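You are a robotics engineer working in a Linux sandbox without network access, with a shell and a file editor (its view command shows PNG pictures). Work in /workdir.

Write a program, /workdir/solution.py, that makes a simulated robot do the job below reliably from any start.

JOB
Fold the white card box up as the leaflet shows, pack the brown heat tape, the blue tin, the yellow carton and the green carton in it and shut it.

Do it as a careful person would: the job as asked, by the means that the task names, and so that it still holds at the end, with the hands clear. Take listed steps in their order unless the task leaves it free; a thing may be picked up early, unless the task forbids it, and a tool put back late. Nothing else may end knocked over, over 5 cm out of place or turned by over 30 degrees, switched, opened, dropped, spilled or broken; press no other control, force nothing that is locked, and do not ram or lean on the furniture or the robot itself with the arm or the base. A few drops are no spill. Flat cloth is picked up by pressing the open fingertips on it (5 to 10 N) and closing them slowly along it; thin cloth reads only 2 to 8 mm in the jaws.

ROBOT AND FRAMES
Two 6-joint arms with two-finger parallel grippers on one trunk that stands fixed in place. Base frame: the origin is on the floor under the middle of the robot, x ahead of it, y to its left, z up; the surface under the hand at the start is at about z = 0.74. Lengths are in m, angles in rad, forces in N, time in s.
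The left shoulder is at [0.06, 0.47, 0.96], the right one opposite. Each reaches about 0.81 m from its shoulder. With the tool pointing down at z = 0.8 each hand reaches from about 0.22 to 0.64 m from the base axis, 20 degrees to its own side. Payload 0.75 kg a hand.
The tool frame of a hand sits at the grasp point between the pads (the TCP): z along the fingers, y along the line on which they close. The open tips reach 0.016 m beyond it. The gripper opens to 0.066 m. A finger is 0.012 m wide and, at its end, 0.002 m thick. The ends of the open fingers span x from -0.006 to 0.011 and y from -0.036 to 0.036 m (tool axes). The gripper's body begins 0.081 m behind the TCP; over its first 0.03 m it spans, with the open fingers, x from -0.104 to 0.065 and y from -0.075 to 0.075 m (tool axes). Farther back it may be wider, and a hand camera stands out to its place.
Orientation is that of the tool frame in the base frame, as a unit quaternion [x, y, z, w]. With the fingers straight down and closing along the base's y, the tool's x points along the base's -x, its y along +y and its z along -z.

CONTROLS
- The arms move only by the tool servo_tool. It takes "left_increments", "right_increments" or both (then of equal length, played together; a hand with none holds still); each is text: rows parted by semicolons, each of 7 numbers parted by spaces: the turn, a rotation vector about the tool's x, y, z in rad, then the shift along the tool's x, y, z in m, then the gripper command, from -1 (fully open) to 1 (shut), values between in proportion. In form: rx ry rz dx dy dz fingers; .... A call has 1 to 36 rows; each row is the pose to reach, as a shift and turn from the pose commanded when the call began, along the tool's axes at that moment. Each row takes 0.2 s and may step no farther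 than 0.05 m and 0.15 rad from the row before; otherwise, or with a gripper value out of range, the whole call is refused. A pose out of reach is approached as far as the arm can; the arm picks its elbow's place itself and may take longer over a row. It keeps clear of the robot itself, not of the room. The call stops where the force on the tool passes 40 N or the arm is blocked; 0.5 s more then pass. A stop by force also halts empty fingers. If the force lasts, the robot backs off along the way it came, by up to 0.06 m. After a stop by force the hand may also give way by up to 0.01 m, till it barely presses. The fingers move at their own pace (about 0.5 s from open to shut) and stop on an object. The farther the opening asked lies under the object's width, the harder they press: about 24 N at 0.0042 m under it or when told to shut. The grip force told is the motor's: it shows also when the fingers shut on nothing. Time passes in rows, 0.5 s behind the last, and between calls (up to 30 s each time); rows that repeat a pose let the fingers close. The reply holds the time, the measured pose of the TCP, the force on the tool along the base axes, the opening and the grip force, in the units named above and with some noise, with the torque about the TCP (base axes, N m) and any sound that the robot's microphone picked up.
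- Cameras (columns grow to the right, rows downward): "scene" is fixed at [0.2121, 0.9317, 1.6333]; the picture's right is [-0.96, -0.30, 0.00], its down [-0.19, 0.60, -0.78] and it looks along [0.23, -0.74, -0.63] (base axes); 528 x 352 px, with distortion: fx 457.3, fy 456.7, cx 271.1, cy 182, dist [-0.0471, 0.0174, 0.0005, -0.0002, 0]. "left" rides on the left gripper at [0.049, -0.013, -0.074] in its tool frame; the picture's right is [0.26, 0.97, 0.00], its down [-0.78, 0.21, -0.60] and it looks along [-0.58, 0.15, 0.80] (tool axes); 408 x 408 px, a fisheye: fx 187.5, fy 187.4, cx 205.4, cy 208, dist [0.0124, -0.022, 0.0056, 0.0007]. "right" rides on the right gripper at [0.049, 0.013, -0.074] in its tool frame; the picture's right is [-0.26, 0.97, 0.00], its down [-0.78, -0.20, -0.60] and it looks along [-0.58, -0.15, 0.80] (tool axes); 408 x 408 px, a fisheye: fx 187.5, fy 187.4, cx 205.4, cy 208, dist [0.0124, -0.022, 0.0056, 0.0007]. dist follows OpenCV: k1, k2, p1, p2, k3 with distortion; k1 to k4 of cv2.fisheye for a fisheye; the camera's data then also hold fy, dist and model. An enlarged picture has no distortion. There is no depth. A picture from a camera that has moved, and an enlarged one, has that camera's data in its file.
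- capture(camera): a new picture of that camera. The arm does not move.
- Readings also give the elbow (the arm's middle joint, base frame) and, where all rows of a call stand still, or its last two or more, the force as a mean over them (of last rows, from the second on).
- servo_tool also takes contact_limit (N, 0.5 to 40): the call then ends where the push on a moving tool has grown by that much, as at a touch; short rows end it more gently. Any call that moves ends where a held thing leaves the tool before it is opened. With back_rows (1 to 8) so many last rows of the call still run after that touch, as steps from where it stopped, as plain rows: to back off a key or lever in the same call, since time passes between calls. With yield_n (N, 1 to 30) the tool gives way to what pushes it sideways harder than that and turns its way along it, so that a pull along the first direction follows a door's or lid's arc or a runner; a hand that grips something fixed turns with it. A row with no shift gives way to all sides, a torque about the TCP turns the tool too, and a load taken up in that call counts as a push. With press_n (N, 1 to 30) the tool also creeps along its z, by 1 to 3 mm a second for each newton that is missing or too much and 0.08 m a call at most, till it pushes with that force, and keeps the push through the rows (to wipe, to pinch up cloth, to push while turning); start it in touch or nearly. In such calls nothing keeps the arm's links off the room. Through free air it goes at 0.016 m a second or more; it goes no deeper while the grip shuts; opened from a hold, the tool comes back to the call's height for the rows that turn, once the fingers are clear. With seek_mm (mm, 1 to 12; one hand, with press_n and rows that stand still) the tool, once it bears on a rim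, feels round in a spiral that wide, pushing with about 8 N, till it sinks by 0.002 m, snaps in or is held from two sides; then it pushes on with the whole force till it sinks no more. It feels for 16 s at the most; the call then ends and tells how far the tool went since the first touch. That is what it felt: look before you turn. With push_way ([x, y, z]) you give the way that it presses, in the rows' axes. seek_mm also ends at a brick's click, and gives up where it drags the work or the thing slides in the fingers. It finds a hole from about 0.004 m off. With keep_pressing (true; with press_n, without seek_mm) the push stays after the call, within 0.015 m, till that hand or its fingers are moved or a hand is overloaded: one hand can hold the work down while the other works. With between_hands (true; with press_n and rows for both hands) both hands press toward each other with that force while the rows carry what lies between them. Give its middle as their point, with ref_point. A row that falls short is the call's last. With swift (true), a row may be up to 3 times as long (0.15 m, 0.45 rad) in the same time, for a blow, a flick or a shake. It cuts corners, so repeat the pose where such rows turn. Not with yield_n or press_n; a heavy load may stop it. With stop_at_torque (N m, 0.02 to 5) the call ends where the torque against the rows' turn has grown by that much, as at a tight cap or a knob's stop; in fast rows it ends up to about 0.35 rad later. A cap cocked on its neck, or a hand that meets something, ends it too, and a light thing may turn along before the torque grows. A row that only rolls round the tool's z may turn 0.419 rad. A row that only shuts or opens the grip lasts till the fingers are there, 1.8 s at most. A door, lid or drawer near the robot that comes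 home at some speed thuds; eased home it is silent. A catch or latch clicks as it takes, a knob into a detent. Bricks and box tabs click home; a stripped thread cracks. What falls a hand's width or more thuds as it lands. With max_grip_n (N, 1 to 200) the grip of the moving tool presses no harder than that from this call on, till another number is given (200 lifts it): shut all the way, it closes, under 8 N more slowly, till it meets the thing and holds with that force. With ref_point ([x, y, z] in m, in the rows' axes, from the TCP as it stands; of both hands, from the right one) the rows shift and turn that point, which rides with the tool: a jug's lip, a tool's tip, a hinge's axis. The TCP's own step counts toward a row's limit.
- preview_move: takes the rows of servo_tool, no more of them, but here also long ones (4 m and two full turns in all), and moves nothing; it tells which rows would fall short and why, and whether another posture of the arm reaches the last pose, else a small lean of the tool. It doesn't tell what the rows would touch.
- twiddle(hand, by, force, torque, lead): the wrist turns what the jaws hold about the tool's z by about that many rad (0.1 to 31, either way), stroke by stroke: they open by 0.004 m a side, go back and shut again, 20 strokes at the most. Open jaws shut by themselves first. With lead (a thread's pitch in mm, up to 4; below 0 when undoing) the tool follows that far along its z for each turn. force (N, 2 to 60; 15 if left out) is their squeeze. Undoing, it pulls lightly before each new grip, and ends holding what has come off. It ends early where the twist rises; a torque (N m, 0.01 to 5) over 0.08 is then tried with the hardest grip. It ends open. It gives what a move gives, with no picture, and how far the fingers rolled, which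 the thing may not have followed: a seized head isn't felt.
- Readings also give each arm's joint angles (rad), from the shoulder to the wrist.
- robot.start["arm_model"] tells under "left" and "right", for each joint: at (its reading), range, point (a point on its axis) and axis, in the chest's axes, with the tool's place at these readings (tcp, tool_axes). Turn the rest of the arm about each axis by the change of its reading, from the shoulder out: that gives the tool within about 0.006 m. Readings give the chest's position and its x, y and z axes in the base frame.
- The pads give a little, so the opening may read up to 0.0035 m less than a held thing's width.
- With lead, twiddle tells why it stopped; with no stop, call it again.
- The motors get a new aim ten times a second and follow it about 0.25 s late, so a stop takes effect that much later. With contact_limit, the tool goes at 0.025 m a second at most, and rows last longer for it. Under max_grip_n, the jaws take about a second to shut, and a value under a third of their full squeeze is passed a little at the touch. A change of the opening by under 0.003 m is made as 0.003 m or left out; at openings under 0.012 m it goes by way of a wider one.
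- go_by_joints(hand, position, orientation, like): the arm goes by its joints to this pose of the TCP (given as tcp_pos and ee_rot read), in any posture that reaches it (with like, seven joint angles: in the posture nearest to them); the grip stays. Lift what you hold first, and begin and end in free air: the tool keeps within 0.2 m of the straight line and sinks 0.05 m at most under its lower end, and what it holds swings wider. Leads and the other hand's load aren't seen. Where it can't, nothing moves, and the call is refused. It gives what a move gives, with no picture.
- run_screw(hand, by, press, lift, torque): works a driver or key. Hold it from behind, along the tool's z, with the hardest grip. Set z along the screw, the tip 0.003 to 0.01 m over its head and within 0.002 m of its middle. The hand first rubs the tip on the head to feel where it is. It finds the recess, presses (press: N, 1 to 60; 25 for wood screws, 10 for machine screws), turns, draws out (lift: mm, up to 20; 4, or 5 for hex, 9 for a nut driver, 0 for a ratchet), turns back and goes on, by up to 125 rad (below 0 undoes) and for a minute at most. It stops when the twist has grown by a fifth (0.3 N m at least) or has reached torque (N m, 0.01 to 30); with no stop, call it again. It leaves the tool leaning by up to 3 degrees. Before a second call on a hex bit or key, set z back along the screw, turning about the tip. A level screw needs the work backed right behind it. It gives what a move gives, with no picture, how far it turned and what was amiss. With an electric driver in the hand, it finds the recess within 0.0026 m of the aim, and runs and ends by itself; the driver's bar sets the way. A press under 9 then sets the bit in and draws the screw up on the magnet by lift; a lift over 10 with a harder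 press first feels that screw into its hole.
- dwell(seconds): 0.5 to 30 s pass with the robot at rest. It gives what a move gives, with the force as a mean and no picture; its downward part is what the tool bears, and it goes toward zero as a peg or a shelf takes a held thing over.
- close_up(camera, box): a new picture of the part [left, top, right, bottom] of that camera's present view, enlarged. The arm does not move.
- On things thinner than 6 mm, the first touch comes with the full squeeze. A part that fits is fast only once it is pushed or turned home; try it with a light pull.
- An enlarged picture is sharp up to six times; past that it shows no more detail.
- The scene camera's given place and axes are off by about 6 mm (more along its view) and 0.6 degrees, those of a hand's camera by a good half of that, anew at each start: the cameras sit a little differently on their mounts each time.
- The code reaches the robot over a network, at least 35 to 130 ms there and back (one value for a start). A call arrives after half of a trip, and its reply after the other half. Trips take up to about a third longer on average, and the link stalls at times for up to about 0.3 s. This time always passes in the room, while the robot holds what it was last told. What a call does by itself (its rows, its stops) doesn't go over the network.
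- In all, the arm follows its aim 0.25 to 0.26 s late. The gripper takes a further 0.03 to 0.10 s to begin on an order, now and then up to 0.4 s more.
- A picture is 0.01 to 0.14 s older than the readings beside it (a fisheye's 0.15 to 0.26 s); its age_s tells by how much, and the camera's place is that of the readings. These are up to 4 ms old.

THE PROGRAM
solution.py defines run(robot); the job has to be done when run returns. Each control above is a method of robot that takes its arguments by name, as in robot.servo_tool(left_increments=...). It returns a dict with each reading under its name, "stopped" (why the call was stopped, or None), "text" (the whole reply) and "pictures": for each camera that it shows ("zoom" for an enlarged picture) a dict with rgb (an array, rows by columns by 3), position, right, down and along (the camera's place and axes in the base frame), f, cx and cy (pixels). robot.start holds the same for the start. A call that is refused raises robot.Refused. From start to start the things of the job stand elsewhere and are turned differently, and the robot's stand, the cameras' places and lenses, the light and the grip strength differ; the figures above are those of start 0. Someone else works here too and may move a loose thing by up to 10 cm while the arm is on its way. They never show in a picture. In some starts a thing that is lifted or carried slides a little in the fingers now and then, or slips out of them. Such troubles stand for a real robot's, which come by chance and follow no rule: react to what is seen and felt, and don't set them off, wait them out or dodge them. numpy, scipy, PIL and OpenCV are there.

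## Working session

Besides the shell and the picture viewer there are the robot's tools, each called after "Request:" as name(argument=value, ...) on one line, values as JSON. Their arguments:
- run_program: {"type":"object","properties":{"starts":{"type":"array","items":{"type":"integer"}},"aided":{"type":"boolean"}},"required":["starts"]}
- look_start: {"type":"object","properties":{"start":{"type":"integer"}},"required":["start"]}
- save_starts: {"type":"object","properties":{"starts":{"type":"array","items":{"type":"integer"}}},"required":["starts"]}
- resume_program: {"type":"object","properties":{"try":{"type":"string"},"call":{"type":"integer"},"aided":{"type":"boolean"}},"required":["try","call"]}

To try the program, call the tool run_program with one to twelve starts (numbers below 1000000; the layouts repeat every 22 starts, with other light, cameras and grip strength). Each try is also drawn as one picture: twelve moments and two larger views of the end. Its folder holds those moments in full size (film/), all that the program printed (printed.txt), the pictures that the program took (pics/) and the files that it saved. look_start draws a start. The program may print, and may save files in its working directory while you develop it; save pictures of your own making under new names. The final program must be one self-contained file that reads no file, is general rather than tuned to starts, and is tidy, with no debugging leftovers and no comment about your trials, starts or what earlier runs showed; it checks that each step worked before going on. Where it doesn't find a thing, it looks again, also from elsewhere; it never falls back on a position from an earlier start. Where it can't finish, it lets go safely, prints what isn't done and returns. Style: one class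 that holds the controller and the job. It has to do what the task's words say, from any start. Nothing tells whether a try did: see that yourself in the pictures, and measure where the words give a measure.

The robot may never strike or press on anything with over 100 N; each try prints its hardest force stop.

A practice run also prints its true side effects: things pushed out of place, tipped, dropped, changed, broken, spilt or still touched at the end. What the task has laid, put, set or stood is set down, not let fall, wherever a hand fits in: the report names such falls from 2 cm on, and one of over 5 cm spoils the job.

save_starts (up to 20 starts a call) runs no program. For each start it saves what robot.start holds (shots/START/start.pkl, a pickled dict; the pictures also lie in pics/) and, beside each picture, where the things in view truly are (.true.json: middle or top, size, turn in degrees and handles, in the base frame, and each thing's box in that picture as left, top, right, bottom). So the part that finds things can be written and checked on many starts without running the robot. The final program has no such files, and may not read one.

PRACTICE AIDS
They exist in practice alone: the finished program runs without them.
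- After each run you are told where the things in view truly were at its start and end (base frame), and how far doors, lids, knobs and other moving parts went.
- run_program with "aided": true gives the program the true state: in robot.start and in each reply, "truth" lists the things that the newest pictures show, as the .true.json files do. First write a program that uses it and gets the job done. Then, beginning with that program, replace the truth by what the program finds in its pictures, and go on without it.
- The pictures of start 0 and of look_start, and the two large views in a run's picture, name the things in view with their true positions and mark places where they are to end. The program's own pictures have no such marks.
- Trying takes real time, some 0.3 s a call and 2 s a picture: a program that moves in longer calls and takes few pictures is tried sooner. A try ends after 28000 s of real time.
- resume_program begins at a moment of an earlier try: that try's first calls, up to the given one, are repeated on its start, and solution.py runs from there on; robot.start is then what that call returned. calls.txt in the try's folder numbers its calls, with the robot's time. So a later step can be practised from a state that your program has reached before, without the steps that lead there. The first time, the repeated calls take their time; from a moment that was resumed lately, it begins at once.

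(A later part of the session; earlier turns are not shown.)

```bash
cd /workdir && sed -n 470,923p src/c_job.py
```

```text
            path = [outside(a, 0, 3) for a in np.linspace(start[0], 87, 6)]
            further = [self.astride(upright, 28, None, 5 * MM)] + [pinch(a, 28, 2) for a in np.linspace(upright, over, 4)]
        self.arrive('left', shift(25 * MM * Z) @ first[0], first[1])
        self.move(speed=0.08, left=first)
        self.move(speed=0.05, hold=3, braced=True, left=path)
        self.move(speed=0.05, hold=1, braced=True, left=further)
        self.peek('left', 'down')
        shapes = np.maximum(start, [(89, 84, 38), (90, 90, 48), (90, 92, 60)])
        self.move(speed=0.04, hold=2, left=[pinch(*stop) for stop in zip(shapes, (22, 8, -5), (2, 3, 5))])
        self.note('low', 'left'); self.peek('left', 'low')
        self.lock_front()
        for name, angle, spread in zip(FRONT, (70, 65, 75), (14, 12, 20)):
            self.expect(name, angle, spread)
        for side in '+-':
            self.expect('front ear' + side, 89, 3)
        self.look('left')

    def lock_front(self):
        """Work the wall between the jaws till its tabs click into their slots, then let it go.

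        The tabs land on the floor short of the slots. Squeezing the wall at its very foot, and leaning the jaws
        outward, gets them across; leaning the jaws inward then pushes them in."""
        def leaned(lean, width, squeeze=0.0, push=0.0):
            R = crease.frame[:3, :3] @ turn(Y * lean * DEG) @ crease.upright
            return pose(R, outer - R @ (TIP + crease.outer * width / 2 * Y)), width - squeeze, -push * Z

        crease, shut, pushes = self.crease('front', towards=-X), 9 * MM, [0, 8, 16]
        outer = apply(crease.frame, (CARD / 2, 0, 7 * MM))
        self.move(speed=0.03, hold=2, left=leaned(-5, 25 * MM))
        outer[2] -= np.clip(self.miss('left')[2], -3 * MM, 6 * MM)
        self.move(speed=0.03, hold=1, left=leaned(-5, 25 * MM))
        self.note('deep', 'left'); self.peek('left', 'deep')
        for attempt in range(8):
            width = self.opening['left']
            if width < shut + 1.2 * MM:
                self.move(speed=0.02, hold=5, left=[leaned(-5, shut, shut), leaned(-6, shut, shut, pushes.pop(0))])
                self.note('back', 'left'); self.peek('left', 'back')
                if self.heard.count('click') >= 2 or not pushes:
                    break
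            else:
                self.move(speed=0.03, hold=1, left=leaned(-5, width, -MM))
                widths = np.linspace(width, shut, 7)[1:]
                self.move(speed=0.02, hold=4, left=[leaned(lean, w, 6 * MM) for lean, w in zip((-5, -5, -4, -2, 1, 3), widths)])
                self.note('pried', 'left'); self.peek('left', 'pried')
        width = self.opening['left']
        held = leaned(0, width)[0]
        self.move(speed=0.03, hold=2, left=[(held, width + 3 * MM), (shift(18 * MM * Z) @ held, width + 6 * MM),
                                            (shift(32 * MM * Z) @ held, JAW_MAX)])
        self.move(speed=0.08, hold=2, left=shift(74 * MM * Z) @ held)

    def seat_front(self, attempt):
        """Press the rolled wall down till its tabs click home."""
        self.stand_by('right')
        on = self.at((0, 0.066, 0.0405), self.leaning('left', 0))
        self.arrive('left', shift(8 * MM * Z) @ on, JAW_MAX)
        self.move(speed=0.015, hold=4, left=[on] + [(on, None, -force * Z) for force in np.linspace(0, 20 + 4 * attempt, 5)])
        self.note('seat', 'left'); self.peek('left', 'seat')
        self.let_go('left')
        for name in FRONT:
            self.expect(name, 89.5, 0.7)
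        if attempt > 1 or self.heard.count('click') >= 2:
            self.locked = (*FRONT, 'front ear+', 'front ear-', 'side+', 'side-')

    def fold_front(self):
        self.heard = ''
        self.until('raising the front wall', lambda: self.fold('front') > 25, self.raise_front, FRONT)
        self.until('rolling the front wall over', lambda: self.fold('front') > 82 and self.front_shape().sum() > 255, self.roll_front, FRONT)
        self.until('locking the front wall', lambda: self.locked, self.seat_front)
        for hand in HANDS:
            self.stand_by(hand)

    # ------------------------------------------------------------ the back wall and the lid

    def raise_back(self, attempt):
        """Swing the lid and the back wall up by the near wing."""
        top, rest = 76, 45

        def pinch(back, opening=0.0, up=0.0):
            R = self.box()[:3, :3] @ self.leaning('right', np.interp(back, (0, top), (10, -18)))
            tip = apply(self.frames_with(back=back)['wing-'], (-0.0963, -0.16, 0)) + R[:, 2] * 6 * MM + up * Z
            return pose(R, tip - R @ TIP), opening

        start = self.fold('back')
        self.arrive('right', *pinch(start, 0.03, 0.04))
        self.hold_down('left', 0.03, 0.02, lean=26, opening=0.04, force=14)
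        self.move(speed=0.05, right=pinch(start, 0.03))
        self.move(speed=0.01, grip=8, hold=4, right=pinch(start, 0, MM))
        self.move(speed=0.05, grip=8, hold=25, right=[pinch(a) for a in np.linspace(start, top, 11)])
        self.note('lifted', 'right'); self.peek('right', 'lifted')
        self.move(speed=0.06, grip=8, right=[pinch(a) for a in np.linspace(top, rest, 5)])
        free = pinch(rest)[0]
        self.move(speed=0.06, hold=2, right=[(free, 0.025), shift(self.box()[:3, :3] @ (0, 0.025, 0.03)) @ free])
        self.expect('back', 33, 7)
        self.expect('lid', 0, 3)
        self.expect('wing-', 91, 4)
        self.look('right', MM)

    def bring_lid(self):
        """Push the back wall upright and the lid most of the way over, while the left hand keeps the box in place."""
        R = self.box()[:3, :3] @ self.leaning('right', 55)

        def under(back, lid):
            end = apply(self.frames_with(back=back, lid=lid)['lid'], (0, -0.244, -CARD / 2))
            return pose(R, end - R @ np.array([-8.2, 0, -4]) * MM), 0.04

        def behind(back, lid, along, force=0.0):
            frame = self.frames_with(back=back, lid=lid)['lid']
            return pose(R, apply(frame, (0, -0.1097 - along, -CARD / 2 - 4 * MM)) - R @ TIP), 0.04, force * frame[:3, 2]

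        steady = self.leaning('left', 42)
        self.arrive('left', self.at((0, 0.068, 0.075), steady), 0.05, hold=2)
        self.expect('back', self.fold('back'), 4)
        self.look('left')
        on = self.at((0, 0.068, 0.043), steady)
        self.move(speed=0.03, hold=1, left=[on, (on, 0.05, self.box()[:3, :3] @ (0, -2, -12))])
        back, lid = self.fold('back'), self.fold('lid')
        if back + lid < 55:
            path = [under(back - 6, 0), under(back, 0), under(back + 6, 4), under(back + 13, 9),
                    behind(back + 20, 14, 0.113), behind(back + 26, 14, 0.08), behind(66, 12, 0.05, 1)]
        else:
            path = [behind(back - 6, lid, 0.05), behind(back, lid, 0.05)]
        self.arrive('right', shift(self.box()[:3, :3] @ (0, -0.02, 0.005)) @ path[0][0], 0.04)
        self.move(speed=0.06, hold=2, right=path)
        shapes = np.maximum((back, min(lid, 72)), ((78, 16), (88, 32), (90, 45), (90, 58), (90, 72)))
        self.move(speed=0.05, hold=2, right=[behind(*shape, 0.048, 2) for shape in shapes])
        self.expect('back', 88, 2)
        self.expect('lid', 66, 6)
        for side in '+-':
            self.expect('back ear' + side, 90, 2)
        self.move(speed=0.03, hold=1, left=[(shift(MM * Y) @ on, 0.05), self.at((0, 0.095, 0.065), steady)])

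    def roof(self, lid, flap, wider=0.0, up=0.0):
        """The left hand astride the lid's end: one fingertip on the lid, the other on the flap."""
        frames = self.frames_with(back=89, lid=lid, flap=flap)
        on_lid, on_flap = apply(frames['lid'], (0, -0.2266, -CARD / 2)), apply(frames['flap'], (0, -0.2616, -CARD / 2))
        x = -self.box()[:3, 0]
        z = np.cross(x, unit(on_flap - on_lid))
        R = axes(-np.sign(z[2]) * z, x)
        return pose(R, (on_lid + on_flap) / 2 - up * R[:, 2] - R @ TIP), np.linalg.norm(on_flap - on_lid) + wider

    def tuck_flap(self):
        """With the right hand behind the back wall, the left bends the flap in past the front wall and presses the lid home."""
        forward_ = self.box()[:3, 1]

        def backstop(off, height, force=0.0):
            return self.at((0, -0.0765 - off, height), self.leaning('right', 48)), 0.05, force * forward_

        def bend(lid, flap, force, down=0.0):
            return *self.roof(lid, flap), -force * forward_ - down * Z

        flap = self.fold('flap')
        self.arrive('left', *self.roof(self.fold('lid'), flap, 0.02, 0.04), hold=2)
        self.look('left')
        lid = self.fold('lid') + 4
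        self.move(speed=0.03, hold=2, left=[self.roof(lid - 4, flap, 0.014, 0.025), self.roof(lid, flap, 0.014)])
        away = shift(8 * MM * (Z - forward_)) @ self.planned('right')
        self.move(speed=0.05, hold=1, right=[away, backstop(0.012, 0.052), backstop(0.012, 0.03), backstop(0, 0.03)])
        self.peek('left', 'behind')
        self.move(speed=0.012, hold=3, left=[bend(70, flap, 0), bend(72, 108, 1.8)], right=[backstop(0, 0.03), backstop(0, 0.03, 1.8)])
        self.peek('left', 'bent')
        self.move(speed=0.02, hold=3, left=[bend(79, 108, 1.8), bend(85, 108, 1.8, 2)])
        self.peek('left', 'low')
        level = axes(-Z, -X)
        self.move(speed=0.02, hold=3, left=[bend(85, 108, 0, 1), (self.at((0, 0.057, 0.05), turn(-X * 8 * DEG) @ level), 0.03, -2 * Z),
                                            self.at((0, 0.054, 0.046), level), (self.at((0, 0.054, 0.0395), level), 0.03, -10 * Z)])
        self.note('pressed', 'left'); self.peek('left', 'pressed')
        self.move(speed=0.05, right=(shift(0.02 * Z - 0.03 * forward_) @ self.planned('right'), 0.05))

    def shut_lid(self, attempt):
        if self.fold('back') + self.fold('lid') < 160:
            self.bring_lid()
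            self.tuck_flap()
        else:
            on = self.at((0, 0.054, 0.0395), axes(-Z, -X))
            self.arrive('left', shift(35 * MM * Z) @ on, 0.03)
            self.move(speed=0.02, hold=3, left=[on, (on, None, -10 * Z)])
        self.let_go('left')
        for name, angle in (('back', 88), ('lid', 93), ('flap', 86), ('wing+', 92), ('wing-', 92)):
            self.expect(name, angle, 3)
        self.overlook('left')
        try:
            self.look('left', 6 * MM, least=0.62)
        except Setback:
            for name, angle in (('back', 48), ('lid', 42), ('flap', 72)):
                self.expect(name, angle, 10)
            raise Setback('it has sprung open')

    # ------------------------------------------------------------ the things to pack

    def find_items(self):
        """Look over the table, from one place after another, till all the things to pack have been seen."""
        best = {item.name: 0.0 for item in self.items}
        for hand, ahead in (('left', 22), ('right', 22), ('left', 0), ('right', 0), ('left', -15), ('right', 35)):
            self.overlook(hand, ahead)
            view = self.picture(hand)
            for item in self.items:
                place, fill = self.see_item(view, item, np.array([0.48, 0.05, TABLE_Z]), 0.36)
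                self.tell(item, place, fill)
                if fill > best[item.name]:
                    best[item.name] = fill
                    self.record(item, place)
            if min(best.values()) > 0.5:
                break
        missing = [name for name, fill in best.items() if fill < 0.33]
        if missing:
            raise Trouble(f'the {missing[0]} cannot be found')
        self.free_x = max(self.free_x, *(item.pose[0, 3] for item in self.items))

    def record(self, item, place):
        """Note where a thing lies, with its foot on the box's floor or on the table, whichever is under it."""
        inside = covers(0, apply(inv(self.box()), place[None, :3, 3]))[0]
        item.pose = shift((TABLE_Z + inside * CARD - place[2, 3]) * Z) @ place
        item.in_box = inv(self.box()) @ item.pose if inside else None

    def grasp(self, place, heading, lean, height=4 * MM):
        """Tool pose at a thing in this place, leaning towards the heading, where the hand's camera is."""
        R = turn(Z * heading) @ turn(Y * lean * DEG) @ axes(-Z, X)
        return pose(R, place[:3, 3] + (height + 5 * MM * np.sin(lean * DEG)) * Z - R @ TIP)

    def room(self, hand, tool, opening, item):
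        """How much room a hand has in this pose among the box, the other things and the stands behind them."""
        if not in_reach(self.arm[hand], tool):
            return -np.inf
        fingers, body = apply(tool, finger_points(opening)), apply(tool, HAND_BODY)
        frames, others = self.frames(), [other for other in self.items if other is not item]
        return min(distance_to_box(frames, fingers[fingers[:, 2] > TABLE_Z + 0.012]), distance_to_box(frames, body) - 6 * MM,
                   body[:, 2].min() - TABLE_Z - 0.02, self.free_x + 0.04 - (body[:, 0] - 0.55 * (body[:, 2] - TABLE_Z)).max(),
                   *(distance_to_item(other, fingers) for other in others))

    def best_hold(self, item, start, goal, carried):
        """The hand, and its heading and lean at the start and at the goal, that leave most room; None if there is none."""
        def costs(hand, place, heading, opening):
            rooms = {lean: self.room(hand, self.grasp(place, heading, lean, height), opening, item) for lean in leans}
            return {lean: abs(lean - 12) / 2 + 6 * max(6 - room / MM, 0) for lean, room in rooms.items() if room > 0}

        options = []
        leans, height = (range(0, 31, 6), 4 * MM) if carried else (range(0, 46, 9), ITEM_HEIGHT)
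        openings = item.width + np.array([14, 6]) * MM if carried else (item.span, item.span)
        for hand in HANDS:
            home = np.arctan2(*(self.arm[hand].point[1] - start[:3, 3])[1::-1])
            headings = home + np.arange(-3, 4) * 20 * DEG
            if carried and not item.round:
                headings = rotvec(start)[2] + np.array([0, np.pi])
            for heading in (h for h in headings if abs(wrap(h - home)) < 110 * DEG):
                turned = rotvec(goal)[2] + SIDE[hand] * np.pi / 2 if carried else heading
                starts = costs(hand, start, heading, openings[0])
                ends = costs(hand, goal, turned, openings[1]) if starts else {}
                options += [SimpleNamespace(cost=starts[a] + ends[b] + abs(a - b) + 8 * abs(wrap(heading - turned)), hand=hand,
                                            heading=heading, turned=turned, lean=a, end=b, height=height, opening=openings[0])
                            for a in starts for b in ends if not carried or abs(a - b) < 7]
        return min(options, key=lambda option: option.cost, default=None)

    def see_again(self, hand, item, near):
        """Where a thing lies that should be near this pose. Glare can hide it, so the camera may try another side."""
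        here, seen = self.planned(hand), []
        for roll in (0, 35, -35):
            if roll:
                self.travel(hand, [(self.lifted(hand, here @ pose(turn(Z * roll * DEG)), 15 * MM), JAW_MAX)], hold=3)
            seen.append(self.see_item(self.picture(hand), item, near[:3, 3], 0.04))
            self.tell(item, *seen[-1])
            if not 0.1 < seen[-1][1] < 0.5:
                break
        place, fill = max(seen, key=lambda found: found[1])
        if fill < 0.35:
            raise Setback('it is not where it was')
        return place

    def approach(self, item, hold):
        """Bring a hand down to a thing, after a close look has shown that it still lies there."""
        hand = hold.hand
        self.note_plan(item, hold)
        self.stand_by(OTHER[hand])
        self.reach(hand, self.lifted(hand, self.grasp(item.pose, hold.heading, hold.lean), 45 * MM), JAW_MAX, hold=3)
        place = self.see_again(hand, item, item.pose)
        turned = 0 if item.round else wrap(2 * rotvec(place @ inv(item.pose))[2]) / 2
        if np.linalg.norm(gap(place, item.pose)[:3]) > 12 * MM or abs(turned) > 12 * DEG:
            raise Setback('it has been moved')
        self.record(item, place)
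        hold.heading += turned
        self.move(speed=0.06, hold=1, **{hand: (self.grasp(place, hold.heading, hold.lean, 23 * MM), hold.opening)})
        self.settle(hand, within=1.5 * MM)
        self.move(speed=0.04, hold=1, **{hand: self.grasp(place, hold.heading, hold.lean, hold.height)})
        self.settle(hand, within=2 * MM, tries=1)
        self.note('at', hand)

    def leave(self, hand, item, place):
        """Lift a hand off a thing, and see where that has come to lie."""
        start = self.planned(hand)
        self.move(speed=0.08, hold=3, **{hand: [start, self.lifted(hand, start, 45 * MM), (self.lifted(hand, start, 60 * MM), JAW_MAX)]})
        self.record(item, self.see_again(hand, item, place))

    def free_track(self, item, step):
        """Whether a thing can slide so far without meeting the box, the other things or what lies around."""
        x, y, _ = item.pose[:3, 3] + step
        if x > self.free_x or not min(-0.16, item.pose[1, 3]) <= y <= max(0.25, item.pose[1, 3]):
            return False
        track = np.concatenate([item_rim(item, shift(t * step) @ item.pose) for t in np.linspace(0.3, 1, 6)])
        return (all(distance_to_item(other, track) > 3 * MM for other in self.items if other is not item)
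                and distance_to_box(self.frames(), track + CARD / 2 * Z) > 2 * MM)

    def shove(self, item, suits):
        """Slide a thing under the fingertips to the nearest free place that suits."""
        ways = [turn(Z * angle) @ X for angle in np.arange(0, 360, 15) * DEG]
        for step in (far * way for far in np.arange(0.015, 0.17, 0.01) for way in ways):
            goal = shift(step) @ item.pose
            hold = self.free_track(item, step) and suits(goal) and self.best_hold(item, item.pose, goal, carried=False)
            if hold:
                break
        else:
            raise Trouble(f'there is no free place for the {item.name}')
        self.approach(item, hold)
        start, end = self.planned(hold.hand), self.grasp(goal, hold.heading, hold.end, hold.height)
        push = 2 * unit(step) - 5 * Z
        self.move(speed=0.05, hold=2, **{hold.hand: [(start, None, -5 * Z), (blend(start, end, 0.1), None, push), (end, None, push)]})
        self.note('shoved', hold.hand)
        self.leave(hold.hand, item, goal)

    def holds(self, hand, item):
        return -6 * MM < self.opening[hand] - item.width < 5 * MM

    def lower(self, hand, tool):
        self.move(speed=0.05, hold=1, **{hand: [shift(40 * MM * Z) @ tool, shift(22 * MM * Z) @ tool]})
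        self.settle(hand, within=1.2 * MM)
        self.move(speed=0.03, hold=2, **{hand: [tool, (tool, 0, -2 * Z)]})
        self.note('down', hand)

    def release(self, hand, item, place):
        self.carrying = False
        self.move(speed=0.03, hold=3, **{hand: (self.planned(hand), item.width + 6 * MM)})
        self.leave(hand, item, place)

    def carry(self, item, goal, hold):
        """Take a thing, carry it just over the height of the box's walls, and set it down at the goal.

        If the box is no longer there, or something is in the way, the thing is put back where it lay."""
        def check():
            if not self.holds(hand, item):
                raise Setback('it is not in the fingers')

        hand, box = hold.hand, self.box()
        self.approach(item, hold)
        origin, taken = item.pose, self.planned(hand)
        self.move(hold=6, grip=ITEM_GRIP, **{hand: (taken, 0)})
        self.note('gripped', hand, item.width)
        check()
        self.carrying = True
        start, over = (shift((TABLE_Z + CARRY - place[2, 3]) * Z) @ place for place in (origin, goal))
        path = [self.grasp(start, hold.heading, hold.lean), self.grasp(over, hold.turned, hold.end)]
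        u, v, _ = apply(inv(box), origin[:3, 3])
        if u > 0.1 and v < -0.06:
            beside = shift(box[:3, :3] @ (0.125 - u, -0.05 - v, 0)) @ start
            path.insert(1, self.lifted(hand, self.grasp(beside, rotvec(goal)[2] + SIDE[hand] * 115 * DEG, max(hold.lean, hold.end)), 0))
        path = [shift(self.miss(hand)[2] * Z) @ stop for stop in path]
        in_hand = apply(inv(self.tool(hand)), origin[:3, 3]) * (1, 0, 1)
        try:
            self.move(speed=0.1, hold=3, **{hand: path})
            check()
            self.look(hand, 1.5 * MM, least=0.45)
            if not self.lies_at(box, 10 * MM):
                raise Setback('the box has been moved')
            goal = self.box() @ inv(box) @ goal
            down = self.grasp(goal, hold.turned, hold.end)
            self.lower(hand, shift(goal[:3, 3] - apply(down, in_hand)) @ down)
        except Setback:
            if self.holds(hand, item):
                self.move(speed=0.08, **{hand: [(stop, 0) for stop in path[::-1]]})
                self.lower(hand, taken)
                self.release(hand, item, origin)
            raise
        item.moves += 1
        self.release(hand, item, goal)

    def bring(self, what, item, done, move):
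        """Move a thing till it is where it is wanted, finding everything anew if it gets lost on the way."""
        def step(attempt):
            try:
                move(item)
            except Setback as setback:
                print(f'{what}: {setback}')
                self.withdraw()
                self.find_box()
                self.find_items()

        self.until(what, lambda: done(item), step, tries=8)

    def clear_way(self, places):
        """Set aside the things that lie where the blank or the fingers will be at these working places."""
        poses = [blend(a, b, t) for a, b in zip([self.box()] + places, places) for t in np.linspace(0.2, 1, 5)]
        swept = np.concatenate([apply(box, RIMS.at) for box in poses] + [apply(box, FINGER_SPOTS) for box in places])
        for item in self.items:
            self.bring(f'setting the {item.name} aside', item, lambda item: distance_to_item(item, swept) > 3 * MM,
                       lambda item: self.shove(item, lambda place: distance_to_item(item, swept, place) > 10 * MM))

    def inside(self, item, place):
        u, v = np.abs(apply(inv(self.box()), item_corners(item, place))[:, :2] - (0, -5 * MM)).max(0)
        return u < 70 * MM and v < 63 * MM

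    def slot(self, item):
        """The place in the box that is nearest to the one meant for a thing, and as free of the others as can be."""
        def cost(step):
            place = self.box() @ pose(turn(Z * np.pi / 2), (*(item.slot + step), CARD / 2))
            room = min(distance_to_item(other, item_rim(item, place)) for other in self.items if other is not item)
            return np.linalg.norm(step) + 10 * max(4 * MM - room, 0) + (not self.inside(item, place))

        steps = np.arange(-0.036, 0.037, 0.003)
        return self.box() @ shift((*(item.slot + min(((u, v) for u in steps for v in steps), key=cost)), CARD / 2))

    def packed(self, item):
        """In its place in the box, or in the box where it cannot be put any better."""
        return self.inside(item, item.pose) and (item.moves > 2 or np.linalg.norm(gap(item.pose, self.slot(item))[:2]) < 7 * MM
                                                 or not self.best_hold(item, item.pose, self.slot(item), carried=True))

    def pack_item(self, item):
        def handy(place):
            nearby = [shift(5 * MM * way) @ place for way in (X, -X, Y, -Y)]
            return all(self.best_hold(item, start, goal, carried=True) for start in nearby)

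        goal = self.slot(item)
        hold = self.best_hold(item, item.pose, goal, carried=True)
        if hold:
            self.carry(item, goal, hold)
        else:
            self.shove(item, handy)

    def pack(self):
        self.find_items()
        for item in self.items:
            self.bring(f'packing the {item.name}', item, self.packed, self.pack_item)
        for hand in HANDS:
            self.stand_by(hand)

    # ------------------------------------------------------------ the job

    def prepare_table(self):
        self.get_bearings()
        self.places = [pose(turn(Z * yaw * DEG), (0.379, y, TABLE_Z + CARD / 2)) for y, yaw in ((0.063, -5), (0.105, 0), (0.06, -5))]
        self.find_items()
        self.clear_way(self.places)
        self.slide_box(self.places[0])

    def make_lid(self):
        self.slide_box(self.places[1])
        self.crease_lid()
        self.slide_box(self.places[2])
        self.until('raising the back wall', lambda: self.fold('back') > 22, self.raise_back, ['back', 'lid'])

    def shut(self):
        self.until('shutting the lid', lambda: self.fold('back') > 80 and self.fold('back') + self.fold('lid') > 174,
                   self.shut_lid, ['back', 'lid', 'flap'])

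    def steps(self):
        return [('making room', self.prepare_table), ('folding the sides', self.fold_sides), ('folding the ears', self.fold_ears),
                ('folding the front wall', self.fold_front), ('folding the back wall and the lid', self.make_lid),
                ('packing', self.pack), ('shutting the box', self.shut)]
```

```bash
cd /workdir && cat src/b_ctrl.py
```

```text
# ---------------------------------------------------------------- what is estimated from pictures

def make_state():
    """Slots of the estimated state, and the spread of each before anything is seen."""
    spreads = {'box': [0.5, 0.5, 0.2 * MM, 0.1 * DEG, 0.1 * DEG, 3], 'folds': [0.3 * DEG] * len(PANELS.names),
               'jitter': [0.3 * MM] * 3 + [0.08 * DEG] * 3}
    for hand in HANDS:
        spreads[hand] = [0.8 * DEG] * 3 + [1.8 * DEG] * 3 + [4 * MM] * 3 + [0.2 * DEG] * 3 + [2 * MM] * 2
        spreads[hand + ' mount'] = [3.5 * MM] * 3 + [0.35 * DEG] * 3
    ends = np.cumsum([len(s) for s in spreads.values()])
    slots = {name: np.arange(end - len(s), end) for (name, s), end in zip(spreads.items(), ends)}
    return slots, np.concatenate(list(spreads.values()))


SLOT, SPREAD = make_state()


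def nudged(T, by):
    return pose(turn(by[3:]) @ T[:3, :3], T[:3, 3] + by[:3])


class Trouble(Exception):
    """Something that the job cannot get past."""


class Setback(Trouble):
    """Something after which the step can be tried again."""


class BoxPacker:
    def __init__(self, robot):
        self.robot = robot
        start = robot.start
        chest = pose(Rotation.from_matrix(np.array(start['chest axes']).T).as_matrix(), start['chest position'])
        self.arm = {h: make_arm(start['arm_model'][h], chest) for h in HANDS}
        self.x, self.cov = np.zeros(len(SPREAD)), np.diag(SPREAD ** 2)
        self.x[SLOT['box'][[0, 1, 5]]] = 0.38, 0.06, -0.1
        self.q, self.opening, self.aim, self.plan, self.asked = {}, {}, {}, {}, {}
        self.sense, self.rested, self.trim, self.push, self.parking, self.parked = {}, {}, {}, {}, {}, {}
        self.white, self.items, self.heard, self.locked = {}, make_items(), '', ()
        self.place, self.carrying, self.free_x, self.interrupted = None, False, 0.56, set()
        self.take(start)
        self.mount = {}
        for h in HANDS:
            self.start_from_rest(h)
            self.mount[h] = inv(self.aim[h]) @ make_view(start['pictures'][h]).told
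            self.parking[h] = self.joints_for(h, pose(self.leaning(h, 0), (0.38, 0.04 + SIDE[h] * 0.37, TABLE_Z + 0.15)))

    # ------------------------------------------------------------ kinematics with the estimated errors

    def take(self, reply):
        """Keep a reply; the joint angles are refined with the steadier reading of the tool."""
        self.reply = self.listen(reply)
        for h in HANDS:
            told = pose(Rotation.from_quat(reply[h + '_ee_rot']).as_matrix(), reply[h + '_tcp_pos'])
            self.q[h] = self.joints_near(h, told, np.array(reply[h + '_joint angles'])[JOINTS])
            self.opening[h] = max(reply[h + '_grip_width'], 0)

    def listen(self, reply):
        self.heard += ' '.join(re.findall(r'heard:(.*)', reply.get('text', '')))
        return reply

    def joints_near(self, hand, told, q):
        T, J, _ = forward(self.arm[hand], q)
        weight = np.array([1 / (0.2 * MM)] * 3 + [1 / (0.06 * DEG)] * 3) ** 2
        return q + np.linalg.solve(J.T @ (J * weight[:, None]) + np.eye(6) / (0.06 * DEG) ** 2, J.T @ (weight * gap(T, told)))

    def true_tool(self, hand, q, x=None):
        errors = (self.x if x is None else x)[SLOT[hand]]
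        T, J, points = forward(self.arm[hand], q + errors[:6])
        T[:3, 3] += errors[6:9] + errors[12] * unit(points[2] - points[1]) + errors[13] * unit(points[4] - points[2])
        return about(np.array([0.35, 0, TABLE_Z]), errors[9:12], 1) @ T, J

    def tool(self, hand):
        return self.true_tool(hand, self.q[hand])[0]

    def solve(self, hand, target, q):
        """Joint angles near q that truly put the tool there, or None."""
        low, high = self.arm[hand].limits.T + np.array([[0.025], [-0.025]])
        low[2] = 0.3
        for _ in range(30):
            T, J = self.true_tool(hand, q)
            miss = gap(T, target)
            if np.abs(miss).max() < 3e-5:
                return q
            step = J.T @ np.linalg.solve(J @ J.T + 1e-5 * np.eye(6), miss)
            q = np.clip(q + step / max(1, np.abs(step).max() / 0.3), low, high)
        return q if np.abs(miss).max() < 1e-3 else None

    # ------------------------------------------------------------ moving

    def route(self, hand, stops, speed, q=None):
        """Rows (joint angles, opening, push) through stops of (pose, opening, push); None if one is out of reach."""
        q = self.plan[hand] if q is None else q
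        last, rows = (self.true_tool(hand, q)[0], self.asked[hand], self.push[hand]), []
        for stop in stops:
            g = gap(last[0], stop[0])
            n = int(np.ceil(max(np.linalg.norm(g[:3]) / (0.2 * speed), np.linalg.norm(g[3:]) / min(0.12, 1.2 * speed), 1e-3)))
            for t in np.arange(1, n + 1) / n:
                q = self.solve(hand, blend(last[0], stop[0], t), q)
                if q is None:
                    return None
                rows.append((q, (1 - t) * last[1] + t * stop[1], (1 - t) * last[2] + t * stop[2]))
            last = stop
        return rows

    def move(self, speed=0.06, hold=0, grip=None, braced=False, firm=False, **stops):
        """Lead each named hand through its stops: a pose, or (pose, opening), or (pose, opening, push in N).

        With braced, the other hand, which holds the box down, leans against the sideways part of the push.
        With firm, the shoulder's friction adds to a downward push and never takes from it."""
        routes = {}
        for h, path in stops.items():
            full, opening = [], self.asked[h]
            for stop in path if isinstance(path, list) else [path]:
                stop = stop if isinstance(stop, tuple) else (stop,)
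                opening = stop[1] if len(stop) > 1 and stop[1] is not None else opening
                full.append((stop[0], opening, np.asarray(stop[2], float) if len(stop) > 2 else np.zeros(3)))
            routes[h] = self.route(h, full, speed)
            if routes[h] is None:
                raise Setback(f'the {h} hand cannot reach a place')
        if braced:
            other = OTHER[h]
            routes[other] = [(self.plan[other], self.asked[other], np.r_[-0.6 * push[:2], self.push[other][2]])
                             for _, _, push in routes[h]]
        self.play(routes, hold, firm, grip)

    def play(self, routes, hold=0, firm=False, grip=None):
        """Send rows to the arms, each aim leading its plan by what the joints will give to sag, friction and push."""
        grip = grip or (ITEM_GRIP if self.carrying else 200)
        count = max(len(rows) for rows in routes.values())
        aims = {}
        for h, rows in routes.items():
            aims[h] = []
            for q, opening, push in rows + rows[-1:] * (count - len(rows)):
                bend = forward(self.arm[h], q)[1][:3].T @ push / STIFFNESS
                travel = q + bend / 4 - self.rested[h]
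                moving = np.abs(travel) > 0.06 * DEG
                self.sense[h] = np.where(moving, np.sign(travel), self.sense[h])
                self.rested[h] = self.rested[h] + moving * travel
                if firm and push[2] < 0:
                    self.sense[h][1] = np.sign(forward(self.arm[h], q)[1][2, 1] * push[2])
                lead = servo_lag(self.arm[h], q, self.sense[h]) + bend + self.trim[h]
                aims[h].append((forward(self.arm[h], q + lead)[0], opening))
            self.plan[h], self.asked[h], self.push[h] = rows[-1]
        steps, last = [], {h: self.aim[h] for h in aims}
        for k in range(count):
            sizes = [np.linalg.norm(gap(last[h], aims[h][k][0]).reshape(2, 3), axis=1) / (0.048, 0.145) for h in aims]
            n = max(1, int(np.ceil(np.max(sizes))))
            steps += [{h: (blend(last[h], aims[h][k][0], (i + 1) / n), aims[h][k][1]) for h in aims} for i in range(n)]
            last = {h: aims[h][k][0] for h in aims}
        steps += steps[-1:] * hold
        while steps:
            text, part = {}, steps[:36]
            for h in part[0]:
                rows = [(inv(self.aim[h]) @ step[h][0], 1 - 2 * np.clip(step[h][1] / JAW_MAX, 0, 1)) for step in part]
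                text[h + '_increments'] = '; '.join(' '.join('%.6f' % v for v in (*rotvec(D), *D[:3, 3], shut)) for D, shut in rows)
                self.aim[h] = part[-1][h][0]
            self.take(self.robot.servo_tool(**text, max_grip_n=grip))
            self.after_call(aims)
            why, steps = self.reply['stopped'], steps[36:]
            short = re.search(r'row (\d+).*short by', self.reply['text'])
            if why and 'left the tool' in why and not self.carrying:
                idle = {h: (self.aim[h], self.asked[h]) for h in HANDS}
                steps = [{**idle, **step} for step in part[int(re.search(r'row (\d+)', why)[1]) - 1:] + steps]
                self.aim = {h: forward(self.arm[h], self.q[h])[0] for h in HANDS}
                steps.insert(0, {h: (blend(self.aim[h], T, 0.5), opening) for h, (T, opening) in steps[0].items()})
            elif why or short:
                aim = {**self.aim, **{h: T for h, (T, _) in part[int(short[1]) - 1].items()}} if not why else {}
                for h in HANDS:
                    self.start_from_rest(h)
                self.aim.update(aim)
                self.interrupted = set(HANDS)
                raise Setback(why or 'a move fell short')

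    def start_from_rest(self, hand):
        self.aim[hand] = forward(self.arm[hand], self.q[hand])[0]
        self.plan[hand], self.rested[hand], self.asked[hand] = self.q[hand], self.q[hand], self.opening[hand]
        self.sense[hand], self.trim[hand], self.push[hand] = np.zeros(6), np.zeros(6), np.zeros(3)

    def after_call(self, aims):
        pass

    def joints_for(self, hand, target):
        """The joint angles for a pose with the elbow up and the wrist bent the usual way, or None."""
        wrist = apply(target, -0.2 * Z) - self.arm[hand].point[1]
        waist = self.arm[hand].at[0] + np.sign(self.arm[hand].axis[0, 2]) * wrap(
            np.arctan2(wrist[1], wrist[0]) - np.arctan2(*(self.arm[hand].point[4] - self.arm[hand].point[1])[1::-1]))
        for swing, roll in ((0, 0), (0, 2), (0, -2), (1.3, 0), (-1.3, 0), (1.3, -2), (-1.3, 2), (2.3, -2), (-2.3, 2)):
            q = self.solve(hand, target, np.array([waist, 0.5, 1.4, swing, 1.0, roll]))
            if q is not None and q[4] > 0:
                return q
        return None

    def travel(self, hand, stops, hold=0):
        """Swing a hand through free air by its joints, through stops of (pose, opening)."""
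        q, opening, rows, self.trim[hand] = self.plan[hand], self.asked[hand], [], np.zeros(6)
        for target, width in stops:
            end = self.joints_for(hand, target)
            if end is None:
                raise Setback(f'the {hand} hand cannot reach a place')
            shifted = np.linalg.norm(gap(self.true_tool(hand, q)[0], target)[:3])
            n = int(np.ceil(max(shifted / 0.04, np.abs(end - q).max() / 0.12, 1e-3)))
            rows += [(q + t * (end - q), opening + t * (width - opening), np.zeros(3)) for t in np.arange(1, n + 1) / n]
            q, opening = end, width
        self.play({hand: rows}, hold)

    def miss(self, hand):
        """Shift from where the fingertips are planned to be to where they are."""
        return apply(self.tool(hand), TIP) - apply(self.true_tool(hand, self.plan[hand])[0], TIP)

    def follow(self, hand, stops, **options):
        """Lead a hand against a load, and learn on the way what its joints lack of the plan."""
        for k in range(0, len(stops), 3):
            self.move(hold=1, **options, **{hand: stops[k:k + 3]})
            self.trim[hand] += 0.8 * np.clip(self.plan[hand] - self.q[hand], -1.5 * DEG, 1.5 * DEG)
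            self.note('follow', hand)

    def settle(self, *hands, within=0.8 * MM, tries=2, hold=1):
        """In free air: learn what the joints still lack of the plan, and make it up."""
        for _ in range(tries):
            off = [h for h in hands if np.linalg.norm(self.miss(h)) > within]
            if not off:
                return
            for h in off:
                lack = self.plan[h] - self.q[h]
                sense = np.where(np.abs(lack) > 0.06 * DEG, np.sign(lack), self.sense[h])
                self.trim[h] += np.clip(lack, -DEG, DEG)
                self.sense[h] = sense
            self.play({h: [(self.plan[h], self.asked[h], self.push[h])] for h in off}, hold)

    # ------------------------------------------------------------ seeing

    def box(self, x=None):
        b = (self.x if x is None else x)[SLOT['box']]
        return pose(turn(Z * b[5]) @ turn((b[3], b[4], 0)), (b[0], b[1], TABLE_Z + CARD / 2 + b[2]))

    def frames(self):
        return panel_frames(self.box(), self.x[SLOT['folds']])

    def fold(self, name):
        """A crease's angle in degrees."""
        return self.x[SLOT['folds'][PANELS.index[name]]] / DEG

    def loosen(self, slots, spread):
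        self.cov[slots, slots] += np.square(spread)

    def forget(self, slots, value, spread):
        slots = np.atleast_1d(slots)
        self.cov[slots, :] = self.cov[:, slots] = 0
        self.x[slots], self.cov[slots, slots] = value, np.square(spread)

    def expect(self, name, angle, spread):
        self.forget(SLOT['folds'][PANELS.index[name]], angle * DEG, spread * DEG)

    def camera(self, view, x=None):
        x = self.x if x is None else x
        mount = nudged(self.mount[view.hand], x[SLOT[view.hand + ' mount']])
        return nudged(self.true_tool(view.hand, view.q, x)[0], x[SLOT['jitter']]) @ mount

    def slopes(self, function, slots):
        """How a pose that depends on the state shifts and turns with these slots."""
        T, slopes = function(self.x), np.zeros((6, len(self.x)))
        for i in slots:
            x = self.x.copy()
            x[i] += 1e-5
            slopes[:, i] = gap(T, function(x)) / 1e-5
        return slopes

    def picture(self, hand):
        return self.prepare(hand, self.listen(self.robot.capture(camera=hand))['pictures'][hand])

    def prepare(self, hand, picture):
        self.forget(SLOT['jitter'], 0, SPREAD[SLOT['jitter']])
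        view = make_view(picture)
        view.hand, view.q = hand, self.joints_near(hand, view.told @ inv(self.mount[hand]), self.q[hand])
        logs = cv2.GaussianBlur(np.log(view.rgb.astype(np.float32) + 6), (0, 0), 0.8)
        view.tint = logs[..., :2] - logs[..., 1:]
        view.card = cv2.GaussianBlur(np.log(view.rgb[..., 2].astype(np.float32) + 15), (0, 0), 0.7)
        view.mask = self.hand_mask(view, self.camera(view))
        view.free = (view.mask == 0) & shows(view, np.indices(view.mask.shape)[::-1].transpose(1, 2, 0))
        return view

    def refine(self, measure, rounds):
        """Fold a picture into the state. measure(cov) gives offsets in pixels, their slopes and their weights."""
        prior, information, cov = self.x.copy(), np.linalg.inv(self.cov), self.cov
        for k in range(rounds):
            offsets, J, weights, reach = measure(cov, k)
            step = np.zeros(len(prior))
            for _ in range(4):
                scale = np.maximum(reach / 4, 0.5)
                w = weights / (1 + ((offsets - J @ step) / scale) ** 2) / (1.5 * scale) ** 2
                H = information + J.T @ (J * w[:, None])
                step = np.linalg.solve(H, J.T @ (w * offsets) + information @ (prior - self.x))
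            self.x = self.x + step
            cov = 0.3 * cov + 0.7 * np.linalg.inv(H)
        self.cov = np.linalg.inv(H)
        return offsets - J @ step, weights

    def fit_fingers(self, hand, view):
        """Find where the hand's camera sits from the outline of its own fingertips."""
        slots = SLOT[hand + ' mount']
        points, directions = finger_rims(self.opening[hand])
        dark = cv2.GaussianBlur(-view.rgb.mean(2).astype(np.float32), (0, 0), 0.8)

        def measure(cov, k):
            mount = nudged(self.mount[hand], self.x[slots])
            pixels, G = project_with_slope(view, mount, points)
            t = np.einsum('nij,nj->ni', G, directions)
            normals = t[:, ::-1] * (1, -1) / np.linalg.norm(t, axis=1)[:, None]
            reach = np.full(len(points), (36, 24, 16, 10, 6, 4, 3)[k])
            offsets, depth = find_falls(dark, pixels, normals, reach, 12)
            g = np.einsum('ni,nij->nj', normals, G)
            J = np.zeros((len(points), len(self.x)))
            J[:, slots] = np.c_[-g, np.cross(g, points - mount[:3, 3])]
            return offsets, J, (depth > 0) * 1.0, reach

        rest, used = self.refine(measure, 7)
        return np.mean((np.abs(rest) < 1) & (used > 0))

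    def hand_mask(self, view, camera):
        """Where the fingers and the other dark parts of the robot cover the picture."""
        mask = cv2.morphologyEx((view.rgb.max(2) < 60).astype(np.uint8), cv2.MORPH_OPEN, np.ones((9, 9)))
        for hand in HANDS:
            tool = self.true_tool(hand, view.q if hand == view.hand else self.q[hand])[0]
            for side in (1, -1):
                rings = apply(tool, finger_corners(side, self.opening[hand])).reshape(4, 4, 3)
                for a, b in zip(rings, rings[1:]):
                    for t in np.linspace(0, 0.75, 4):
                        corners = np.r_[a + t * (b - a), a + (t + 0.25) * (b - a)]
                        if apply(inv(camera), corners)[:, 2].min() > 0:
                            pixels = np.clip(project(view, camera, corners), -2000, 2000).astype(np.int32)
                            cv2.fillConvexPoly(mask, cv2.convexHull(pixels), 1)
        return cv2.dilate(mask, np.ones((7, 7))).astype(np.float32)

    def rim_pixels(self, view, camera, frames, only=None):
        """The outlines that the picture should show, each with its normal and that normal's slope in space."""
        points, along, outward, panel, faint = seen_rims(frames, camera[:3, 3], only)
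        pixels, G = project_with_slope(view, camera, points)
        t = np.einsum('nij,nj->ni', G, along)
        normals = unit(t[:, ::-1] * (1, -1))
        normals *= np.sign((normals * np.einsum('nij,nj->ni', G, outward)).sum(1))[:, None]
        keep = shows(view, pixels)
        if keep.any():
            keep &= sample(view.mask, pixels) == 0
        weight = np.minimum(1, np.linalg.norm(t, axis=1) * 4 * MM / 3) * np.where(faint, 0.4, 1)
        rims = dict(points=points, pixels=pixels, normals=normals, panel=panel, faint=faint, weight=weight,
                    slope=np.einsum('ni,nij->nj', normals, G))
        return SimpleNamespace(**{name: values[keep] for name, values in rims.items()})

    def search_box(self, view, within, only):
        """The pose on the table, this near to the last known one, where the outline of these panels fits the picture best."""
        camera, cell, half = self.camera(view), 3 * MM, 170
        eye = camera[:3, 3]
        _, pixels, free = plan_view(view, camera, np.r_[eye[:2], TABLE_Z], half, cell)
        slope = np.stack(np.gradient(sample(-view.tint.sum(2), pixels))[::-1], -1) * free[..., None]
        slope = cv2.GaussianBlur(slope / (np.linalg.norm(slope, axis=-1, keepdims=True) + 0.04), (0, 0), 1.3)
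        slope[[0, -1]] = slope[:, [0, -1]] = 0
        best = self.box()
        for within in (within, 20 * MM):
            step = max(within / 36, cell)
            shifts = np.mgrid[-within:within:step, -within:within:step].reshape(2, -1).T
            shifts, turned, found = shifts[np.linalg.norm(shifts, axis=1) < within], min(5 * within, 50 * DEG), []
            for yaw in np.arange(-turned, turned, 2 * DEG):
                box = about(best[:3, 3], Z, yaw) @ best
                points, _, outward, _, faint = seen_rims(panel_frames(box, self.x[SLOT['folds']]), eye, only)
                scale = (eye[2] - TABLE_Z) / np.maximum(eye[2] - points[:, 2], MM)
                flat, beyond = (cast(p, eye, TABLE_Z) for p in (points, points + MM * outward))
                keep = ~faint & (scale < 3)
                cells = ((flat - eye[:2])[keep, None] + scale[keep, None, None] * shifts) / cell + half
                scores = np.einsum('nsi,ni->s', sample(slope, cells), unit(flat - beyond)[keep]) if keep.any() else np.zeros(1)
                found.append((scores.max(), shift((*shifts[scores.argmax()], 0)) @ box))
            best = max(found, key=lambda f: f[0])[1]
        return best

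    def fit_box(self, view, only=None, guess=None, rounds=8):
        """Fit the box's outlines to a picture, starting from a guessed pose; gives the share of them that was found."""
        own = np.r_[SLOT[view.hand], SLOT[view.hand + ' mount'], SLOT['jitter']]
        eye_slopes = self.slopes(lambda x: self.camera(view, x), own)
        box_slopes = self.slopes(self.box, SLOT['box'])
        first_camera = self.camera(view)

        def measure(cov, k):
            camera, frames = self.camera(view), self.frames()
            rims = view.rims = self.rim_pixels(view, camera, frames, only)
            if not len(rims.points):
                return np.zeros(0), np.zeros((0, len(self.x))), np.zeros(0), np.zeros(0)
            g = rims.slope
            J = np.c_[-g, np.cross(g, rims.points - camera[:3, 3])] @ eye_slopes
            J -= np.c_[-g, np.cross(g, rims.points - frames[0, :3, 3])] @ box_slopes
            hinges = np.einsum('nij,nj->ni', frames[:, :3, :3], PANELS.axis)
            pivots = np.einsum('nij,nj->ni', frames[:, :3, :3], PANELS.pivot) + frames[:, :3, 3]
            levers = np.cross(hinges, rims.points[:, None] - pivots)
            J[:, SLOT['folds']] = (levers * g[:, None]).sum(2) * PANELS.moved_by[rims.panel]
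            if guess is not None and k < 3:
                aimed = project(view, first_camera, apply(guess @ inv(frames[0]), rims.points))
                return ((aimed - rims.pixels) * rims.normals).sum(1), J, rims.weight * 10, np.full(len(J), 600)
            reach = np.clip(2.5 * np.sqrt(((J @ cov) * J).sum(1)), 2, 25)
            if guess is not None:
                reach = np.maximum(reach, 14 * 0.7 ** (k - 3))
            offsets, depth = find_falls(view.card, rims.pixels, rims.normals, reach, 0.08, rims.faint)
            found = rims.pixels + rims.normals * offsets[:, None]
            return offsets, J, rims.weight * ((depth > 0) & shows(view, found) & (sample(view.mask, found) == 0)), reach

        rest, used = self.refine(measure, rounds + 4 * (guess is not None))
        view.hit = (np.abs(rest) < 1) & (used > 0)
        return view.hit @ view.rims.weight / (view.rims.weight.sum() + 3)

    def scan_folds(self, view, creases, shapes, within, reach):
        """Take for some creases those of the given angles at which the picture best shows the panels that hang on them."""
        slots, camera, folds = SLOT['folds'][creases], self.camera(view), self.x[SLOT['folds']].copy()
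        moved = PANELS.moved_by[:, creases[0]] > 0
        white = np.clip(1.5 - np.abs(view.tint - self.white[view.hand]).max(2) / 0.12, -1, 1)
        white *= view.free * (1 - silhouette(view, camera, self.frames(), ~moved))
        odd = (shapes - self.x[slots]) / np.maximum(np.sqrt(self.cov[slots, slots]), 2 * DEG)
        likely = np.abs(odd).max(1) < np.abs(odd).max(1).min() + within
        shapes, scores = shapes[likely], -2 * np.log1p(odd[likely] ** 2).sum(1)
        for k, folds[creases] in enumerate(shapes):
            frames = panel_frames(self.box(), folds)
            rims = self.rim_pixels(view, camera, frames, moved)
            scores[k] += 0.01 * (white * silhouette(view, camera, frames, moved)).sum()
            if len(rims.points):
                offsets, depth = find_falls(view.card, rims.pixels, rims.normals, reach, 0.06, rims.faint)
                scores[k] += rims.weight @ (np.minimum(depth / 0.2, 1) * np.exp(-(offsets / (0.6 * reach)) ** 2) - 0.3)
        self.forget(slots, shapes[scores.argmax()], 2.5 * DEG)

    def look(self, hand, slid=3 * MM, far=45 * MM, least=0.5):
        """Take a picture and learn from it where the box is now, and the angles that are in doubt.

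        If the fit is poor, the box may have slid as far as `far`, or the panels that fit worst may stand otherwise."""
        view, before = self.picture(hand), (self.x, self.cov)

        def fitted(slid, bent=None):
            self.x, self.cov = before[0].copy(), before[1].copy()
            if bent is not None:
                self.loosen(SLOT['folds'][bent], 12 * DEG)
            share = self.locate(view, slid)
            seen, found = (np.bincount(view.rims.panel, view.rims.weight * hit, len(PANELS.names)) for hit in (1, view.hit))
            amiss = (seen > 6) & (found < 0.3 * seen) & ~np.isin(PANELS.names, ('base', *self.locked))
            return SimpleNamespace(share=share, found=found.sum(), slid=slid, x=self.x, cov=self.cov, amiss=amiss)

        def better(fit, other, by):
            return other if other.share > fit.share + by and (other.found > fit.found + 3 or fit.share < 0.4) else fit

        fit = fitted(slid)
        if far and fit.share < 0.78:
            fit = better(fit, fitted(far), 0.08)
        if far and fit.amiss.any():
            fit = better(fit, fitted(fit.slid, fit.amiss), 0.03)
        self.share = fit.share
        if fit.share < least:
            self.x, self.cov = before
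            raise Setback('the box is not where it was')
        self.x, self.cov = fit.x, fit.cov
        for item in self.items:
            if item.in_box is not None:
                item.pose = self.box() @ item.in_box
        return view

    def locate(self, view, slid):
        """Fit the box to a picture after it may have slid so far; gives the share of its outlines that was found."""
        self.loosen(SLOT['box'][[0, 1, 5]], min(slid, 0.1) * np.array([1, 1, 8]))
        doubtful, front, lid = self.doubtful(), [PANELS.index[name] for name in FRONT], [PANELS.index['back'], PANELS.index['lid']]
        doubtful[front[1:]] |= doubtful[front].any()
        if slid > 30 * MM:
            expected, spreads = self.x[SLOT['folds']], np.sqrt(np.diag(self.cov)[SLOT['folds']])
            known = PANELS.moved_by @ self.doubtful(10) == 0
            guess = self.search_box(view, slid, known)
            self.x[SLOT['box'][[0, 1, 5]]] = *guess[:2, 3], rotvec(guess)[2]
            self.fit_box(view, known, guess)
            self.forget(SLOT['folds'][doubtful], expected[doubtful], spreads[doubtful])
        rough = self.x.copy(), self.cov.copy()
        if doubtful.any():
            may_be_hidden = doubtful[front[0]] & np.isin(PANELS.names, ('base', 'front ear+', 'front ear-'))
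            self.fit_box(view, (PANELS.moved_by @ doubtful == 0) & ~may_be_hidden)
            if doubtful[front].any():
                self.scan_folds(view, front, FRONT_SHAPES, 2.5, 5)
            if doubtful[lid].all():
                self.scan_folds(view, lid, LID_SHAPES, 2.5, 6)
            for i in np.flatnonzero(self.doubtful()):
                least = -75 if 'ear' in PANELS.names[i] else 0
                self.scan_folds(view, [i], np.arange(least, 130, 1.5)[:, None] * DEG, np.inf, 2.5)
            angles, (self.x, self.cov) = self.x[SLOT['folds'][doubtful]], rough
            self.forget(SLOT['folds'][doubtful], angles, 2.5 * DEG)
        return self.fit_box(view)

    def doubtful(self, spread=3.5):
        return np.diag(self.cov)[SLOT['folds']] > (spread * DEG) ** 2

    def learn_white(self, view):
        """The tint that the card has in this camera."""
        u, v = np.meshgrid(np.linspace(-0.07, 0.07, 15), np.linspace(-0.22, 0.05, 28))
        pixels = project(view, self.camera(view), apply(self.box(), np.c_[u.ravel(), v.ravel(), 0 * u.ravel()]))
        self.white[view.hand] = np.median(sample(view.tint, pixels)[shows(view, pixels) & (sample(view.mask, pixels) == 0)], 0)

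    def see_item(self, view, item, centre, span):
        """The pose of a thing that lies level with this point and near it, and how well its colour fills its outline."""
        camera = self.camera(view)
        colour = np.clip(item.colour(*(view.tint - self.white[view.hand]).transpose(2, 0, 1)) / 0.05, -1, 1).astype(np.float32)
        place, top = shift(centre), centre[2] + ITEM_HEIGHT
        for cell, span, turns in ((3 * MM, span, np.arange(0, 180, 15)), (MM, 12 * MM, np.arange(-90, 90, 6)),
                                  (0.6 * MM, 3 * MM, np.arange(-6, 7, 1.5))):
            half = int(0.06 / cell)
            grid, pixels, free = plan_view(view, camera, np.r_[place[:2, 3], top], int(span / cell) + half, cell)
            image, found = np.where(free & (grid[..., 0] > TABLE_NEAR), sample(colour, pixels), -0.7 if cell > 2 * MM else 0), []
            for angle in [0] if item.round else turns * DEG:
                turned = place @ pose(turn(Z * angle))
                corners = np.r_[item_corners(item, turned), item_corners(item, turned, ITEM_HEIGHT)]
                cells = (cast(corners, camera[:3, 3], top) - place[:2, 3]) / cell + half
                inside = np.zeros((2 * half + 1,) * 2, np.uint8)
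                cv2.fillConvexPoly(inside, cv2.convexHull(np.round(16 * cells).astype(np.int32)), 1, shift=4)
                around = cv2.dilate(inside, np.ones((2 * int(7 * MM / cell) + 1,) * 2)) - inside
                kernel = -1.0 * around / around.sum()
                if item.hole:
                    hole = cv2.circle(np.zeros_like(inside), (half, half), round(item.hole / 2 / cell), 1, -1)
                    cv2.circle(inside, (half, half), round((item.hole + 6 * MM) / 2 / cell), 0, -1)
                    kernel = 0.7 * kernel - 0.5 * hole / hole.sum()
                kernel += inside / inside.sum()
                score, where = best_match(image, kernel)
                found.append((score, pose(turned[:3, :3], grid[where] - ITEM_HEIGHT * Z), kernel))
            _, place, kernel = max(found, key=lambda f: f[0])
        return place, best_match(np.maximum(image, 0), kernel)[0]
```

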